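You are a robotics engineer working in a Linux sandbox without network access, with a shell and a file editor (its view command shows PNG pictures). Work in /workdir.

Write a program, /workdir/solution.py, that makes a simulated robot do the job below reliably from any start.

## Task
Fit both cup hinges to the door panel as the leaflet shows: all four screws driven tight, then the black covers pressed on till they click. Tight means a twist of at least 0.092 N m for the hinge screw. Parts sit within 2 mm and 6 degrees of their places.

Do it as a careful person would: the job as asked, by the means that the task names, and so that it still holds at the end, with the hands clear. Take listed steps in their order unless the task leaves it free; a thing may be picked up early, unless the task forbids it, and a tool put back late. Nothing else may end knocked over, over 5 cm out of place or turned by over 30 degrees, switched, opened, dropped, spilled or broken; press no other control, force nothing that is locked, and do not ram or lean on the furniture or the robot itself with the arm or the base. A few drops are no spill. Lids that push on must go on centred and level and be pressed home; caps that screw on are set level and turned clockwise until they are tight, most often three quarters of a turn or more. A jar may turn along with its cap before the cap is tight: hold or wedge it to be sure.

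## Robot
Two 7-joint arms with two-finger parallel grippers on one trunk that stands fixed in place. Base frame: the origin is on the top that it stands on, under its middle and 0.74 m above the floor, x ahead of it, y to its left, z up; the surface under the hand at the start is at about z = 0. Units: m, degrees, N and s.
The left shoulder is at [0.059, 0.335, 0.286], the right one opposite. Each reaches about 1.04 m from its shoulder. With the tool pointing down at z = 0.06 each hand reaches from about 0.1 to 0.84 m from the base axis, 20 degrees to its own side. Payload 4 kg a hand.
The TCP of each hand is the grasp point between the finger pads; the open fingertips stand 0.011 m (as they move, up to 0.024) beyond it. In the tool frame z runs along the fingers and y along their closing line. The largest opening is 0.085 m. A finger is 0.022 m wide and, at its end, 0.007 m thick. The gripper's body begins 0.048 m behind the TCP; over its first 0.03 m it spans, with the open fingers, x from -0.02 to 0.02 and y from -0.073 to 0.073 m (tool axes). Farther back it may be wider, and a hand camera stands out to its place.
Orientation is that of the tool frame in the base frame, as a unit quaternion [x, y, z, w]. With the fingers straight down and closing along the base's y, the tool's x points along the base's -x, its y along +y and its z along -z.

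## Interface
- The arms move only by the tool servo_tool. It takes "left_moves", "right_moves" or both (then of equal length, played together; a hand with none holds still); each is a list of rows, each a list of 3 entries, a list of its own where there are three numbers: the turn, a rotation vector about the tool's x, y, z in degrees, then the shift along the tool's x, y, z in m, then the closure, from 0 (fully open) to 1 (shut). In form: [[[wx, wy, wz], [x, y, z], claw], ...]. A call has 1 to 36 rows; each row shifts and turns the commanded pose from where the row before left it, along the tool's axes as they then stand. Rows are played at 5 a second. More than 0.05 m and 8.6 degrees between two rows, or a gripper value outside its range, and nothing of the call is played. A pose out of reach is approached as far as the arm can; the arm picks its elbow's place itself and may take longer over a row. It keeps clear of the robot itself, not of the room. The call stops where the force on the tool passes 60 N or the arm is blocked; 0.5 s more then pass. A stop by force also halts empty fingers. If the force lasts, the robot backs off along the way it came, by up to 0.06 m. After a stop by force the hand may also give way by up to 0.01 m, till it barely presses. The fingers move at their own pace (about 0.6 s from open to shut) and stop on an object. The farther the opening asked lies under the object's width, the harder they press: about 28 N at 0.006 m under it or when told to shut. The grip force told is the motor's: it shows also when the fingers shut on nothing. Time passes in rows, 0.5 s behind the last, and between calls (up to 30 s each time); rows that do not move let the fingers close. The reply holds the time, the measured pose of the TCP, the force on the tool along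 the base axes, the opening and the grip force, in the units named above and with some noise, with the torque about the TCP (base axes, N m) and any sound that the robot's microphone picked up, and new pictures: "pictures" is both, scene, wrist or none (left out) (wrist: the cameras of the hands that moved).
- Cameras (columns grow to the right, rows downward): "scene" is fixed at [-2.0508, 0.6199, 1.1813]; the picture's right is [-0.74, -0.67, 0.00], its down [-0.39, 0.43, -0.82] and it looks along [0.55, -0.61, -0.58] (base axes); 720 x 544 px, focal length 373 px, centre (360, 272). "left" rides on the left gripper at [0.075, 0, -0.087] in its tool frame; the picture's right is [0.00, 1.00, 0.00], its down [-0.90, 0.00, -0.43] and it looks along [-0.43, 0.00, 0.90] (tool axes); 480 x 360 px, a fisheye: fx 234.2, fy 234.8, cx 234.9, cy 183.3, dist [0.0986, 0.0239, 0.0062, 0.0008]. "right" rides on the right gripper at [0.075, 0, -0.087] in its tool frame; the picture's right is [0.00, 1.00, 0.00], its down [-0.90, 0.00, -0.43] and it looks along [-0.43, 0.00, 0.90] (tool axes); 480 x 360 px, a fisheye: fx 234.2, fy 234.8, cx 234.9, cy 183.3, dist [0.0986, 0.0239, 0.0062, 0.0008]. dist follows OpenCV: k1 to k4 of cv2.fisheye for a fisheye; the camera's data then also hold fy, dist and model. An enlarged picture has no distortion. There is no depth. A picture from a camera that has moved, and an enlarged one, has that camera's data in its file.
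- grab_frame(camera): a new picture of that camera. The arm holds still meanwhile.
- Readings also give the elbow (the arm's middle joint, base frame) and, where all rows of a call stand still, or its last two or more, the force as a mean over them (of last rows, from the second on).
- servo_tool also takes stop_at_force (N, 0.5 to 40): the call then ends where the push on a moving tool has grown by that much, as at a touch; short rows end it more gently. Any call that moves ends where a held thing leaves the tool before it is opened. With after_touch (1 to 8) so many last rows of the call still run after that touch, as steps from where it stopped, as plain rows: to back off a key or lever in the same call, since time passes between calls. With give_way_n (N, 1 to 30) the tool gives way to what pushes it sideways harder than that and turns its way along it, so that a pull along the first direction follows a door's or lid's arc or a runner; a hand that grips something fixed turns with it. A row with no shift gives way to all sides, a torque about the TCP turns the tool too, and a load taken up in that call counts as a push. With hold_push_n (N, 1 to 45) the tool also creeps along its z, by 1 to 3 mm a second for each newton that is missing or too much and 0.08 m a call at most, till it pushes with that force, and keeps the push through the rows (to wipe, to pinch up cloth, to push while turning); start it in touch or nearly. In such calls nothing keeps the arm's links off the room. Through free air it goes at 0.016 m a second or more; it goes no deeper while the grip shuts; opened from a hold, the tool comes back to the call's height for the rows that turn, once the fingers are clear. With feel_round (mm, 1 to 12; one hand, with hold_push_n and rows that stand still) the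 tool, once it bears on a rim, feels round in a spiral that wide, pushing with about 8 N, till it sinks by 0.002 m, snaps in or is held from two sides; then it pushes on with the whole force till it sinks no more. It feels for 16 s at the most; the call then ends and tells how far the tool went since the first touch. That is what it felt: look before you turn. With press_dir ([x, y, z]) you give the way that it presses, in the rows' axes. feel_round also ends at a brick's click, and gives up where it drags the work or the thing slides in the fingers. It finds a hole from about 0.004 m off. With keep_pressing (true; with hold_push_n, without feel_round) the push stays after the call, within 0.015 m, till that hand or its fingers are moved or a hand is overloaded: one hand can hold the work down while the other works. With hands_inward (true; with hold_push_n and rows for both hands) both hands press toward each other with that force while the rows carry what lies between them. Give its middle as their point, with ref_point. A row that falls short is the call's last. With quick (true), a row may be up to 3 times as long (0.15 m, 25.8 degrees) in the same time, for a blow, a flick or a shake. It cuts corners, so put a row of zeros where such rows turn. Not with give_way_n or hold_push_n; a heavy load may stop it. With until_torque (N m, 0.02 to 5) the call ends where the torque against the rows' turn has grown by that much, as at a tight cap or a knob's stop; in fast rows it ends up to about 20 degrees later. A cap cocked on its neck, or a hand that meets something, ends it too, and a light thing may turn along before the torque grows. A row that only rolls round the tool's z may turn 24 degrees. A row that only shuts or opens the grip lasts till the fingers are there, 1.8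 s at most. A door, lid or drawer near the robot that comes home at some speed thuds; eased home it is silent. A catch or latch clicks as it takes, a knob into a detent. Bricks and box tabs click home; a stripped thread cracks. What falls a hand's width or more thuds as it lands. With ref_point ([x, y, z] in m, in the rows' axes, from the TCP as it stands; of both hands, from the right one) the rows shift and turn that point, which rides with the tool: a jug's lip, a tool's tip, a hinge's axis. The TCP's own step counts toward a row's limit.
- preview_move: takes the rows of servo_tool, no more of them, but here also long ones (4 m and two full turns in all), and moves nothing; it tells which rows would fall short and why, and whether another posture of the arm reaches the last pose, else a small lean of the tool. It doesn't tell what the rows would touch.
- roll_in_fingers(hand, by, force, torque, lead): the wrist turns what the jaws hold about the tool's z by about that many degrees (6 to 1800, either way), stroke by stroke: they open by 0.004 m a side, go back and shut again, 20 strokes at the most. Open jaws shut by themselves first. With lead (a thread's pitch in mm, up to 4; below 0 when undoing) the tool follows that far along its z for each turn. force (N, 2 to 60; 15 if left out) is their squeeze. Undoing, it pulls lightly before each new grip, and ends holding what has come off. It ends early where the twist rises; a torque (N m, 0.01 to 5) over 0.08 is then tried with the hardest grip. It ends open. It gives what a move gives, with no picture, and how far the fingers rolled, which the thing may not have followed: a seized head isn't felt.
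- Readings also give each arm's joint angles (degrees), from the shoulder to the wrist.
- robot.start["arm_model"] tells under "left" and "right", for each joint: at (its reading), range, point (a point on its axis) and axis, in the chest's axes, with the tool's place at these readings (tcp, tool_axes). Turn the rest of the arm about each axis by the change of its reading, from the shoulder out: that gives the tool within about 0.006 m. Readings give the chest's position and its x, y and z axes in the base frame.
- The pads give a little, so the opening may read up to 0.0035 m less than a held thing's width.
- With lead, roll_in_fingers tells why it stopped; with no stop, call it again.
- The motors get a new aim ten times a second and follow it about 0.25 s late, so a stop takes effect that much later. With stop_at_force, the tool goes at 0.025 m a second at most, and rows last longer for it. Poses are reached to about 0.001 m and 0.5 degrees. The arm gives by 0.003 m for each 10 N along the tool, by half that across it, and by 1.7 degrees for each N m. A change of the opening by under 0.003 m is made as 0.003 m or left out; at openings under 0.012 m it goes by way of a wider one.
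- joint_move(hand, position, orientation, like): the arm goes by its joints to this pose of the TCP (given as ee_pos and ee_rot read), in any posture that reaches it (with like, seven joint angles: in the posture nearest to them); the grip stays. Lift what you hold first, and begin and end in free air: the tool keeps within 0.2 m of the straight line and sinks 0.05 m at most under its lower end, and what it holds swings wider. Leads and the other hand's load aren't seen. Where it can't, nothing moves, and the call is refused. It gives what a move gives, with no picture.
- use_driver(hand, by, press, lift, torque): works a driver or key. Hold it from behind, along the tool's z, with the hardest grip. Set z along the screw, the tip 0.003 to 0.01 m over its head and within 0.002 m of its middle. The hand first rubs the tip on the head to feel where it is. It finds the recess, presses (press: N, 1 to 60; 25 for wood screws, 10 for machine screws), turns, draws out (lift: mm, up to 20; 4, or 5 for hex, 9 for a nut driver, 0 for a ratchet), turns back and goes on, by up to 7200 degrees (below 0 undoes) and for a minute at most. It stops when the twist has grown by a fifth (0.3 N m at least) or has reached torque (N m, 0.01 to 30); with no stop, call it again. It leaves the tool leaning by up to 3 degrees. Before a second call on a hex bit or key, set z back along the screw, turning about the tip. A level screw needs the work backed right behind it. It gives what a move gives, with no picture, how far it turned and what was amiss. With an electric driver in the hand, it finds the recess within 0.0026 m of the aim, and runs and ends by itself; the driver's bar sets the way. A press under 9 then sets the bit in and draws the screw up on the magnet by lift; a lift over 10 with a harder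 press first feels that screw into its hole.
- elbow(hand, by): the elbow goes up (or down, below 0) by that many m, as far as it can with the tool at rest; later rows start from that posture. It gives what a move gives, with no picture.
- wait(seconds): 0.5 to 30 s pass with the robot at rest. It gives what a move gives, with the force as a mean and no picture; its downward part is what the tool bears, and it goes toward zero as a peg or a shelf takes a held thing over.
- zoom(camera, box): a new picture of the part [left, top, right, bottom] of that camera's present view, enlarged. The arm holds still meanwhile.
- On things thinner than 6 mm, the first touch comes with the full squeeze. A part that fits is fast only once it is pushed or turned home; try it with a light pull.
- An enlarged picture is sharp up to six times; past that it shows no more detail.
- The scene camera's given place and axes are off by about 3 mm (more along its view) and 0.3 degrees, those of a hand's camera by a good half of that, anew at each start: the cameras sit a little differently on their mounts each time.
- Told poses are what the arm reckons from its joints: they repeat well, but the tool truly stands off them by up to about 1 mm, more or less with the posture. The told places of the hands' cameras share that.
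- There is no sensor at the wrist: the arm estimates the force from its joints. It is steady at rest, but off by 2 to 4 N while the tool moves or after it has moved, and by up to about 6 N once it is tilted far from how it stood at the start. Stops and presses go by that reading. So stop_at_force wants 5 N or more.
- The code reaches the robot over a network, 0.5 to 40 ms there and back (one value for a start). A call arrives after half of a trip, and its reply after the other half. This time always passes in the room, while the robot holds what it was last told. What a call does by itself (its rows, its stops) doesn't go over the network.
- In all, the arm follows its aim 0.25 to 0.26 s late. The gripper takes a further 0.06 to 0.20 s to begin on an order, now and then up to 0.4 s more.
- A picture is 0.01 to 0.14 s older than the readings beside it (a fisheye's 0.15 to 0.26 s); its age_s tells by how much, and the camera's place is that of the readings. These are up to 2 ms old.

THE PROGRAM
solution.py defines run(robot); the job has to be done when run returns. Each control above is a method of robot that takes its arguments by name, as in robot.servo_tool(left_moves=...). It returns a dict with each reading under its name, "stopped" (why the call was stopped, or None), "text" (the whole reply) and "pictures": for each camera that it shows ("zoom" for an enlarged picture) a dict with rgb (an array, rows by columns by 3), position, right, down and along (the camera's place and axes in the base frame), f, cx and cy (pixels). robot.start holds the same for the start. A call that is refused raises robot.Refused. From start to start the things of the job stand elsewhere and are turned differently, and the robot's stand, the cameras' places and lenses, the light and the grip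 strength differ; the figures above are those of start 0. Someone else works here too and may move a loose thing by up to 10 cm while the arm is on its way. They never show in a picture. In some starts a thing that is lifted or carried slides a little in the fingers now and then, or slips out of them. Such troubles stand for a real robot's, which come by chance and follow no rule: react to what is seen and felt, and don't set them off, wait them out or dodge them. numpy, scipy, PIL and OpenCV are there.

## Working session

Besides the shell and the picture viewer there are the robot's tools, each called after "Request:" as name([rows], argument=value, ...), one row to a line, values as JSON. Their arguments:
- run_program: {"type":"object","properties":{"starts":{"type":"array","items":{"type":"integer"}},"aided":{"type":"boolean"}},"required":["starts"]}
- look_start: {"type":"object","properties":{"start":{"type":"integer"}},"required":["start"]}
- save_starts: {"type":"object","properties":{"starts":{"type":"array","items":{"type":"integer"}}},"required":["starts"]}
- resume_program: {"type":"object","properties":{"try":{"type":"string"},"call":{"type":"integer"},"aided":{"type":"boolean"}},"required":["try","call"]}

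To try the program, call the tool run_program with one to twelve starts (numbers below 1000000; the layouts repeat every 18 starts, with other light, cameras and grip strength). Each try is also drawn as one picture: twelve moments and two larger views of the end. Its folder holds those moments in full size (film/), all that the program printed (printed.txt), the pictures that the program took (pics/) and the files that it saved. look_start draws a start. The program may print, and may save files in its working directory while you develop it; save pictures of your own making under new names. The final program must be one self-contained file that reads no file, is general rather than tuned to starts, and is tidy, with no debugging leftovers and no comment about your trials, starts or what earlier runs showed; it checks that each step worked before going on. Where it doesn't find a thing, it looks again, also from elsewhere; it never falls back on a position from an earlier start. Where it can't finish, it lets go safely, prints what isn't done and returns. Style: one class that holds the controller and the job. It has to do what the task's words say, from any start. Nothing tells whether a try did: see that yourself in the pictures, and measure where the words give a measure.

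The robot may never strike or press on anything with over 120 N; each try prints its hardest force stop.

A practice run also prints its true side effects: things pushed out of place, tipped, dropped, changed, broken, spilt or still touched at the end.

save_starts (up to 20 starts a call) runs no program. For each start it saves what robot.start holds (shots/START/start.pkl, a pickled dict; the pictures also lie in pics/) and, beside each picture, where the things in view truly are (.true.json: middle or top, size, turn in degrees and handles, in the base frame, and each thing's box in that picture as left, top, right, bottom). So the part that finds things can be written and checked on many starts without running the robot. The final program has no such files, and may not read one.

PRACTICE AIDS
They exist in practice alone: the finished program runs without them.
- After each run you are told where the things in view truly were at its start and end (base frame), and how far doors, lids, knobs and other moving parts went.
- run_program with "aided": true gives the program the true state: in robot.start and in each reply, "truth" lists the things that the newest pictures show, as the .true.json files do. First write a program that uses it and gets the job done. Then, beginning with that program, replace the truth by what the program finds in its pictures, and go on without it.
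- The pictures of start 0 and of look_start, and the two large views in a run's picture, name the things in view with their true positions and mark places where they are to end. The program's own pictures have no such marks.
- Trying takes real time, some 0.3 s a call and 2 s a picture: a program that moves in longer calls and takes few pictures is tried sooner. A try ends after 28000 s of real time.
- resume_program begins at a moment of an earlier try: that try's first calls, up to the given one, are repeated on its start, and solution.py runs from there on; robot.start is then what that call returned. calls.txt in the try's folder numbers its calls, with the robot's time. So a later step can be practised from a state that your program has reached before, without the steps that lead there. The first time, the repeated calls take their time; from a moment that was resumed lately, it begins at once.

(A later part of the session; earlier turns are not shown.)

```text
truly, at the start (base frame, m): laminated door panel middle [0.344, 0.069, 0.009], turned -91.0 degrees; cup hinge middle [0.478, -0.229, 0.038], turned 0.0 degrees; cup hinge middle [0.316, -0.223, 0.038], turned 77.0 degrees; hinge screw middle [0.282, -0.132, 0.004], turned 156.0 degrees; hinge screw middle [0.096, 0.116, 0.003], turned 41.0 degrees; hinge screw middle [0.232, -0.233, 0.003], turned 47.0 degrees; hinge screw middle [0.162, -0.123, 0.003], turned -87.0 degrees; hinge cover middle [0.213, -0.162, 0.005], turned 88.0 degrees; hinge cover middle [0.409, -0.159, 0.005], turned 148.0 degrees; plywood drawer bottom middle [0.472, -0.37, 0.084], turned -90.0 degrees; electric cross screwdriver middle [0.43, 0.282, 0.159], turned 0.0 degrees; way bar (green end pushed in: it drives in; red: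 o middle [0.43, 0.277, 0.108], slid to 0.005 (shut -0.005, open 0.005); long divider middle [0.439, -0.37, 0.032], turned -90.0 degrees; long divider middle [0.403, -0.37, 0.032], turned -90.0 degrees; short divider middle [0.367, -0.37, 0.032], turned -90.0 degrees; door hinges leaflet middle [0.613, 0.068, 0.133], turned -86.0 degrees
truly, at the end (base frame, m): laminated door panel middle [0.345, 0.069, 0.009], turned -91.0 degrees; cup hinge middle [0.426, 0.153, 0.044], turned -88.0 degrees; cup hinge middle [0.422, -0.018, 0.044], turned -91.0 degrees; hinge screw middle [0.335, -0.02, 0.021], turned -4.0 degrees; hinge cover middle [0.213, -0.162, 0.005], turned 88.0 degrees; hinge cover middle [0.409, -0.159, 0.005], turned 148.0 degrees; oak drawer front middle [0.239, -0.615, 0.031], turned -90.0 degrees; left drawer side middle [0.381, -0.78, 0.031], turned -92.0 degrees; short divider middle [0.295, -0.37, 0.032], turned -90.0 degrees; short divider middle [0.331, -0.37, 0.032], turned -90.0 degrees; short divider middle [0.367, -0.37, 0.032], turned -90.0 degrees; plywood drawer bottom middle [0.472, -0.37, 0.084], turned -90.0 degrees; electric cross screwdriver middle [0.43, 0.282, 0.159], turned 0.0 degrees; long divider middle [0.403, -0.37, 0.032], turned -90.0 degrees; divider rack middle [0.385, -0.37, 0.013], turned -90.0 degrees; long divider middle [0.439, -0.37, 0.032], turned -90.0 degrees
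truly, parts that move: way bar (green end pushed in: it drives in; red: o slides from -5 (shut) to 5 (open) mm: 5 at the start, 5 to 5 on the way, 5 at the end; electric cross screwdriver shaft turns from 0 (shut) to 360 (open) degrees: -0 at the start, -0 to -0 on the way, -0 at the end
Trying to fit the left hinge: the hinge did not go in.
Trying to fit the left hinge: the hinge did not go in.
Trying to fit the left hinge: the hinge did not go in.
Trying to fit the left hinge: the hinge did not go in.
Trying to set the left screw of the right hinge: no way to bring the screw was found.
Trying to set the left screw of the right hinge: no way to bring the screw was found.
Trying to set the left screw of the right hinge: no way to bring the screw was found.
Trying to set the left screw of the right hinge: no way to bring the screw was found.
Trying to start afresh: no way to bring the screw was found.
Trying to set the left screw of the right hinge: no way to bring the screw was found.
Trying to set the left screw of the right hinge: no way to bring the screw was found.
Trying to set the left screw of the right hinge: no way to bring the screw was found.
Trying to set the left screw of the right hinge: no way to bring the screw was found.
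Trying to start afresh: no way to bring the screw was found.
Trying to set the left screw of the right hinge: no way to bring the screw was found.
Trying to set the left screw of the right hinge: no way to bring the screw was found.
Trying to set the left screw of the right hinge: no way to bring the screw was found.
Trying to set the left screw of the right hinge: no way to bring the screw was found.
Trying to start afresh: no way to bring the screw was found.
Trying to set the left screw of the right hinge: no way to bring the screw was found.
Trying to set the left screw of the right hinge: no way to bring the screw was found.
Trying to set the left screw of the right hinge: no way to bring the screw was found.
Trying to set the left screw of the right hinge: no way to bring the screw was found.
Trying to start afresh: no way to bring the screw was found.
Trying to clear the hands: no way to bring the screw was found.
Not done: set the left screw of the right hinge.
Not done: set the right screw of the left hinge.
Not done: set the left screw of the left hinge.
Not done: tighten the right screw of the right hinge.
Not done: tighten the left screw of the right hinge.
Not done: tighten the right screw of the left hinge.
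Not done: tighten the left screw of the left hinge.
Not done: press the cover on the right hinge.
Not done: press the cover on the left hinge.
sim 480.3 real 603 calls [288, 62]

start 67: the program ran to its end; ended at 1211 s after 794 calls; force stops 0; side effects: none; picture: runs/027_start67/film.png
truly, at the start (base frame, m): laminated door panel middle [0.371, 0.142, 0.009], turned -94.0 degrees; cup hinge middle [0.189, 0.039, 0.038], turned 120.0 degrees; cup hinge middle [0.57, -0.125, 0.038], turned -34.0 degrees; hinge screw middle [0.196, -0.03, 0.003], turned 111.0 degrees; hinge screw middle [0.124, 0.057, 0.014], turned -91.0 degrees; hinge screw middle [0.216, -0.092, 0.003], turned 155.0 degrees; hinge screw middle [0.139, 0.177, 0.003], turned 175.0 degrees; hinge cover middle [0.121, 0.04, 0.005], turned -109.0 degrees; hinge cover middle [0.241, -0.167, 0.005], turned 19.0 degrees; electric cross screwdriver middle [0.43, 0.382, 0.159], turned 0.0 degrees; way bar (green end pushed in: it drives in; red: o middle [0.43, 0.377, 0.108], slid to 0.005 (shut -0.005, open 0.005); electric cross screwdriver shaft middle [0.43, 0.383, 0.055], turned to -0.0 degrees (shut 0.0, open 360.0); tool block middle [0.43, 0.383, 0.035], turned 0.0 degrees; door hinges leaflet middle [0.608, 0.187, 0.133], turned -86.0 degrees; plywood drawer bottom middle [0.472, -0.27, 0.084], turned -90.0 degrees; cross screwdriver middle [0.35, 0.463, 0.015], turned 0.0 degrees
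truly, at the end (base frame, m): laminated door panel middle [0.37, 0.138, 0.009], turned -95.0 degrees; cup hinge middle [0.454, 0.217, 0.044], turned -94.0 degrees; cup hinge middle [0.441, 0.047, 0.044], turned -95.0 degrees; hinge screw middle [0.447, 0.24, 0.015], turned -170.0 degrees; hinge screw middle [0.443, 0.195, 0.015], turned 162.0 degrees; hinge cover middle [0.445, 0.217, 0.023], turned -94.0 degrees; hinge cover middle [0.431, 0.048, 0.023], turned -95.0 degrees; oak drawer front middle [0.239, -0.515, 0.031], turned -90.0 degrees; left drawer side middle [0.381, -0.68, 0.031], turned -92.0 degrees; electric cross screwdriver middle [0.427, 0.385, 0.159], turned 0.0 degrees; cross screwdriver middle [0.35, 0.463, 0.015], turned 0.0 degrees; tool block middle [0.429, 0.383, 0.035], turned 0.0 degrees
truly, parts that move: way bar (green end pushed in: it drives in; red: o slides from -5 (shut) to 5 (open) mm: 5 at the start, 5 to 5 on the way, 5 at the end; electric cross screwdriver shaft turns from 0 (shut) to 360 (open) degrees: -0 at the start, -7514.6 to -0 on the way, -7514.6 at the end
Trying to fit the right hinge: the hinge did not go in.
Trying to fit the left hinge: the hinge did not sit well in the fingers.
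Trying to set the left screw of the right hinge: the screw slipped out of the fingers.
Trying to set the left screw of the right hinge: the screw did not go in.
Trying to set the left screw of the left hinge: no loose screw was found.
sim 1211.2 real 1257 calls [794, 160]

start 68: the program ran to its end; ended at 847 s after 492 calls; force stops 0; side effects: none; picture: runs/027_start68/film.png
truly, at the start (base frame, m): laminated door panel middle [0.359, 0.072, 0.009], turned -87.0 degrees; cup hinge middle [0.242, -0.222, 0.038], turned -76.0 degrees; cup hinge middle [0.565, -0.22, 0.038], turned -43.0 degrees; hinge screw middle [0.128, -0.064, 0.003], turned 142.0 degrees; hinge screw middle [0.138, 0.05, 0.003], turned 154.0 degrees; hinge screw middle [0.182, -0.051, 0.003], turned -169.0 degrees; hinge screw middle [0.216, 0.146, 0.004], turned -12.0 degrees; hinge cover middle [0.255, -0.115, 0.005], turned 5.0 degrees; hinge cover middle [0.386, -0.17, 0.005], turned -175.0 degrees; electric cross screwdriver middle [0.43, 0.282, 0.159], turned 0.0 degrees; way bar (green end pushed in: it drives in; red: o middle [0.43, 0.277, 0.108], slid to 0.005 (shut -0.005, open 0.005); door hinges leaflet middle [0.6, 0.122, 0.133], turned -89.0 degrees; electric cross screwdriver shaft middle [0.43, 0.283, 0.055], turned to -0.0 degrees (shut 0.0, open 360.0); tool block middle [0.43, 0.283, 0.035], turned 0.0 degrees; plywood drawer bottom middle [0.472, -0.37, 0.084], turned -90.0 degrees; cross screwdriver middle [0.35, 0.363, 0.015], turned 0.0 degrees
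truly, at the end (base frame, m): laminated door panel middle [0.358, 0.071, 0.009], turned -87.0 degrees; cup hinge middle [0.442, -0.01, 0.044], turned -87.0 degrees; cup hinge middle [0.433, 0.16, 0.044], turned -87.0 degrees; hinge screw middle [0.43, 0.012, 0.026], turned -128.0 degrees; hinge screw middle [0.352, -0.018, 0.021], turned -111.0 degrees; hinge cover middle [0.255, -0.115, 0.005], turned 5.0 degrees; hinge cover middle [0.386, -0.17, 0.005], turned -175.0 degrees; oak drawer front middle [0.239, -0.615, 0.031], turned -90.0 degrees; left drawer side middle [0.381, -0.78, 0.031], turned -92.0 degrees; short divider middle [0.295, -0.37, 0.032], turned -90.0 degrees; short divider middle [0.331, -0.37, 0.032], turned -90.0 degrees; short divider middle [0.367, -0.37, 0.032], turned -90.0 degrees; electric cross screwdriver middle [0.43, 0.282, 0.159], turned 0.0 degrees; plywood drawer bottom middle [0.472, -0.37, 0.084], turned -90.0 degrees; long divider middle [0.403, -0.37, 0.032], turned -90.0 degrees; cross screwdriver middle [0.35, 0.363, 0.015], turned 0.0 degrees
truly, parts that move: way bar (green end pushed in: it drives in; red: o slides from -5 (shut) to 5 (open) mm: 5 at the start, 5 to 5 on the way, 5 at the end; electric cross screwdriver shaft turns from 0 (shut) to 360 (open) degrees: -0 at the start, -0 to -0 on the way, -0 at the end
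Trying to set the right screw of the left hinge: the screw did not go in.
Trying to set the left screw of the left hinge: no way to bring the screw was found.
Trying to set the left screw of the left hinge: no way to bring the screw was found.
Trying to set the left screw of the left hinge: no way to bring the screw was found.
Trying to set the left screw of the left hinge: no way to bring the screw was found.
Trying to start afresh: no way to bring the screw was found.
Trying to set the left screw of the left hinge: no way to bring the screw was found.
Trying to set the left screw of the left hinge: no way to bring the screw was found.
Trying to set the left screw of the left hinge: no way to bring the screw was found.
Trying to set the left screw of the left hinge: no way to bring the screw was found.
Trying to start afresh: no way to bring the screw was found.
Trying to set the left screw of the left hinge: no way to bring the screw was found.
Trying to set the left screw of the left hinge: no way to bring the screw was found.
Trying to set the left screw of the left hinge: no way to bring the screw was found.
Trying to set the left screw of the left hinge: no way to bring the screw was found.
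Trying to start afresh: no way to bring the screw was found.
Trying to set the left screw of the left hinge: no way to bring the screw was found.
Trying to set the left screw of the left hinge: no way to bring the screw was found.
Trying to set the left screw of the left hinge: no way to bring the screw was found.
Trying to set the left screw of the left hinge: no way to bring the screw was found.
Trying to start afresh: no way to bring the screw was found.
Trying to clear the hands: no way to bring the screw was found.
Not done: set the left screw of the left hinge.
Not done: tighten the right screw of the right hinge.
Not done: tighten the left screw of the right hinge.
Not done: tighten the right screw of the left hinge.
Not done: tighten the left screw of the left hinge.
Not done: press the cover on the right hinge.
Not done: press the cover on the left hinge.
sim 846.7 real 857 calls [492, 90]

start 69: the program ran to its end; ended at 1269 s after 824 calls; force stops 0; side effects: none; picture: runs/027_start69/film.png
truly, at the start (base frame, m): laminated door panel middle [0.335, 0.107, 0.009], turned -86.0 degrees; cup hinge middle [0.505, -0.15, 0.038], turned 161.0 degrees; cup hinge middle [0.24, -0.099, 0.038], turned 1.0 degrees; hinge screw middle [0.19, 0.337, 0.003], turned -23.0 degrees; hinge screw middle [0.187, -0.116, 0.003], turned 95.0 degrees; hinge screw middle [0.115, -0.079, 0.003], turned 162.0 degrees; hinge screw middle [0.113, -0.112, 0.003], turned 68.0 degrees; hinge cover middle [0.073, 0.068, 0.005], turned -107.0 degrees; hinge cover middle [0.141, -0.018, 0.005], turned -1.0 degrees; plywood drawer bottom middle [0.422, -0.32, 0.084], turned -90.0 degrees; electric cross screwdriver middle [0.38, 0.332, 0.159],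 turned 0.0 degrees; door hinges leaflet middle [0.576, 0.11, 0.133], turned -89.0 degrees; way bar (green end pushed in: it drives in; red: o middle [0.38, 0.327, 0.108], slid to 0.005 (shut -0.005, open 0.005); long divider middle [0.389, -0.32, 0.032], turned -90.0 degrees; long divider middle [0.353, -0.32, 0.032], turned -90.0 degrees; short divider middle [0.317, -0.32, 0.032], turned -90.0 degrees
truly, at the end (base frame, m): laminated door panel middle [0.333, 0.109, 0.009], turned -86.0 degrees; cup hinge middle [0.404, 0.2, 0.044], turned -85.0 degrees; cup hinge middle [0.416, 0.03, 0.044], turned -85.0 degrees; hinge screw middle [0.396, 0.176, 0.015], turned 74.0 degrees; hinge screw middle [0.393, 0.221, 0.015], turned 169.0 degrees; hinge screw middle [0.409, 0.007, 0.015], turned 134.0 degrees; hinge screw middle [0.405, 0.052, 0.015], turned 167.0 degrees; hinge cover middle [0.407, 0.029, 0.023], turned -86.0 degrees; hinge cover middle [0.395, 0.199, 0.023], turned 94.0 degrees; oak drawer front middle [0.189, -0.565, 0.031], turned -90.0 degrees; left drawer side middle [0.331, -0.73, 0.031], turned -92.0 degrees; cross screwdriver middle [0.3, 0.413, 0.015], turned 0.0 degrees; dovetailed drawer leaflet middle [0.589, -0.64, 0.133], turned -90.0 degrees; plywood drawer bottom middle [0.422, -0.32, 0.084], turned -90.0 degrees; short divider middle [0.245, -0.32, 0.032], turned -90.0 degrees; short divider middle [0.281, -0.32, 0.032], turned -90.0 degrees
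truly, parts that move: way bar (green end pushed in: it drives in; red: o slides from -5 (shut) to 5 (open) mm: 5 at the start, 5 to 5 on the way, 5 at the end; electric cross screwdriver shaft turns from 0 (shut) to 360 (open) degrees: -0 at the start, -7542 to -0 on the way, -7542 at the end
Trying to set the left screw of the right hinge: the screw did not go in.
Trying to set the left screw of the right hinge: the screw did not go in.
Trying to set the right screw of the left hinge: the screw slipped out of the fingers.
Trying to set the right screw of the left hinge: the screw slipped out of the fingers.
Trying to put the driver back: the driver did not go in.
Trying to press the cover on the right hinge: the cover did not click.
Trying to press the cover on the right hinge: the cover did not click.
Trying to press the cover on the right hinge: no way to bring the cover was found.
Trying to press the cover on the right hinge: no way to bring the cover was found.
sim 1268.7 real 1349 calls [824, 147]

start 70: the program ran to its end; ended at 984 s after 590 calls; force stops 0; side effects: none; picture: runs/027_start70/film.png
truly, at the start (base frame, m): laminated door panel middle [0.363, 0.071, 0.009], turned -88.0 degrees; cup hinge middle [0.166, -0.131, 0.038], turned -156.0 degrees; cup hinge middle [0.445, -0.14, 0.038], turned -95.0 degrees; hinge screw middle [0.143, 0.235, 0.003], turned 94.0 degrees; hinge screw middle [0.138, 0.133, 0.004], turned 68.0 degrees; hinge screw middle [0.293, -0.133, 0.004], turned 47.0 degrees; hinge screw middle [0.323, -0.244, 0.004], turned -87.0 degrees; hinge cover middle [0.354, -0.174, 0.005], turned -88.0 degrees; hinge cover middle [0.07, 0.1, 0.005], turned -93.0 degrees; electric cross screwdriver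 middle [0.43, 0.282, 0.159], turned 0.0 degrees; way bar (green end pushed in: it drives in; red: o middle [0.43, 0.277, 0.108], slid to 0.005 (shut -0.005, open 0.005); electric cross screwdriver shaft middle [0.43, 0.283, 0.055], turned to -0.0 degrees (shut 0.0, open 360.0); plywood drawer bottom middle [0.472, -0.37, 0.084], turned -90.0 degrees; tool block middle [0.43, 0.283, 0.035], turned 0.0 degrees; door hinges leaflet middle [0.629, 0.065, 0.133], turned -90.0 degrees; long divider middle [0.439, -0.37, 0.032], turned -90.0 degrees
truly, at the end (base frame, m): laminated door panel middle [0.362, 0.072, 0.009], turned -88.0 degrees; cup hinge middle [0.442, -0.011, 0.044], turned -88.0 degrees; cup hinge middle [0.437, 0.159, 0.044], turned -89.0 degrees; hinge screw middle [0.427, 0.181, 0.015], turned 160.0 degrees; hinge screw middle [0.428, 0.136, 0.015], turned 145.0 degrees; hinge cover middle [0.433, -0.012, 0.023], turned -88.0 degrees; hinge cover middle [0.428, 0.159, 0.023], turned -89.0 degrees; oak drawer front middle [0.239, -0.615, 0.031], turned -90.0 degrees; left drawer side middle [0.381, -0.78, 0.031], turned -92.0 degrees; short divider middle [0.295, -0.37, 0.032], turned -90.0 degrees; short divider middle [0.331, -0.37, 0.032], turned -90.0 degrees; short divider middle [0.367, -0.37, 0.032], turned -90.0 degrees; plywood drawer bottom middle [0.472, -0.37, 0.084], turned -90.0 degrees; long divider middle [0.403, -0.37, 0.032], turned -90.0 degrees; cross screwdriver middle [0.35, 0.363, 0.015], turned 0.0 degrees; divider rack middle [0.385, -0.37, 0.013], turned -90.0 degrees
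truly, parts that move: way bar (green end pushed in: it drives in; red: o slides from -5 (shut) to 5 (open) mm: 5 at the start, 5 to 5 on the way, 5 at the end; electric cross screwdriver shaft turns from 0 (shut) to 360 (open) degrees: -0 at the start, -7437.8 to -0 on the way, -7437.8 at the end
sim 984.5 real 1041 calls [590, 116]

start 71: the program ran to its end; ended at 1080 s after 655 calls; force stops 0; side effects: none; picture: runs/027_start71/film.png
truly, at the start (base frame, m): laminated door panel middle [0.355, 0.065, 0.009], turned -90.0 degrees; cup hinge middle [0.344, -0.209, 0.038], turned -94.0 degrees; cup hinge middle [0.409, -0.146, 0.038], turned 61.0 degrees; hinge screw middle [0.142, 0.149, 0.003], turned -104.0 degrees; hinge screw middle [0.218, -0.085, 0.003], turned -170.0 degrees; hinge screw middle [0.232, 0.191, 0.003], turned -26.0 degrees; hinge screw middle [0.171, -0.096, 0.003], turned 145.0 degrees; hinge cover middle [0.289, -0.15, 0.005], turned -1.0 degrees; hinge cover middle [0.096, -0.109, 0.005], turned -109.0 degrees; plywood drawer bottom middle [0.472, -0.37, 0.084], turned -90.0 degrees; long divider middle [0.439, -0.37, 0.032], turned -90.0 degrees; long divider middle [0.403, -0.37, 0.032], turned -90.0 degrees; electric cross screwdriver middle [0.43, 0.282, 0.159], turned 0.0 degrees; door hinges leaflet middle [0.606, 0.122, 0.133], turned -91.0 degrees; short divider middle [0.367, -0.37, 0.032], turned -90.0 degrees; divider rack middle [0.385, -0.37, 0.013], turned -90.0 degrees
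truly, at the end (base frame, m): laminated door panel middle [0.355, 0.064, 0.009], turned -90.0 degrees; cup hinge middle [0.433, 0.148, 0.044], turned -90.0 degrees; cup hinge middle [0.432, -0.022, 0.044], turned -90.0 degrees; hinge screw middle [0.423, 0.126, 0.015], turned 129.0 degrees; hinge screw middle [0.423, 0.171, 0.015], turned 159.0 degrees; hinge cover middle [0.423, -0.022, 0.023], turned -90.0 degrees; hinge cover middle [0.423, 0.148, 0.023], turned -90.0 degrees; oak drawer front middle [0.239, -0.615, 0.031], turned -90.0 degrees; left drawer side middle [0.381, -0.78, 0.031], turned -92.0 degrees; short divider middle [0.295, -0.37, 0.032], turned -90.0 degrees; short divider middle [0.331, -0.37, 0.032], turned -90.0 degrees; short divider middle [0.367, -0.37, 0.032], turned -90.0 degrees; electric cross screwdriver middle [0.428, 0.282, 0.159], turned 0.0 degrees; plywood drawer bottom middle [0.472, -0.37, 0.084], turned -90.0 degrees; long divider middle [0.403, -0.37, 0.032], turned -90.0 degrees; cross screwdriver middle [0.35, 0.363, 0.015], turned 0.0 degrees
truly, parts that move: way bar (green end pushed in: it drives in; red: o slides from -5 (shut) to 5 (open) mm: 5 at the start, 5 to 5 on the way, 5 at the end; electric cross screwdriver shaft turns from 0 (shut) to 360 (open) degrees: -0 at the start, -7545.6 to -0 on the way, -7545.6 at the end
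Trying to put the driver back: the driver did not go in.
sim 1079.7 real 1132 calls [655, 127]
```

```bash
cd /workdir && wc -l src/*.py dev/*.py && ls
```

```text
   161 src/a_geometry.py
    36 src/b_camera.py
   171 src/c_shapes.py
   243 src/d_match.py
   178 src/e_room.py
   837 src/f_job.py
   117 dev/base.py
    23 dev/e1.py
    18 dev/e10.py
    41 dev/e2.py
    27 dev/e3.py
    25 dev/e4.py
    43 dev/e5.py
    32 dev/e6.py
    40 dev/e7.py
    27 dev/e8.py
    43 dev/e9.py
    80 dev/log.py
    16 dev/p1.py
    70 dev/s1.py
    79 dev/s2.py
    26 dev/x1.py
    12 dev/x2.py
  2345 total
build.sh
dbg1.py
dev
dump.py
fake.py
fk.sh
geo.py
kin.py
kin_data.pkl
lay.py
lg.sh
lib.py
lp.py
mont.py
old
pics
runs
screwfits.pk
shots
show.py
solution.py
src
start0
sv.py
t1.py
t10.py
t11.py
t12.py
t13.py
t14.py
t15.py
t16.py
t17.py
t18.py
t19.py
t2.py
t20.py
t21.py
t22.py
t23.py
t24.py
t3.py
t4.py
t5.py
t6.py
t7.py
t8.py
t9.py
t_kin.py
tr.py
vw.py
```

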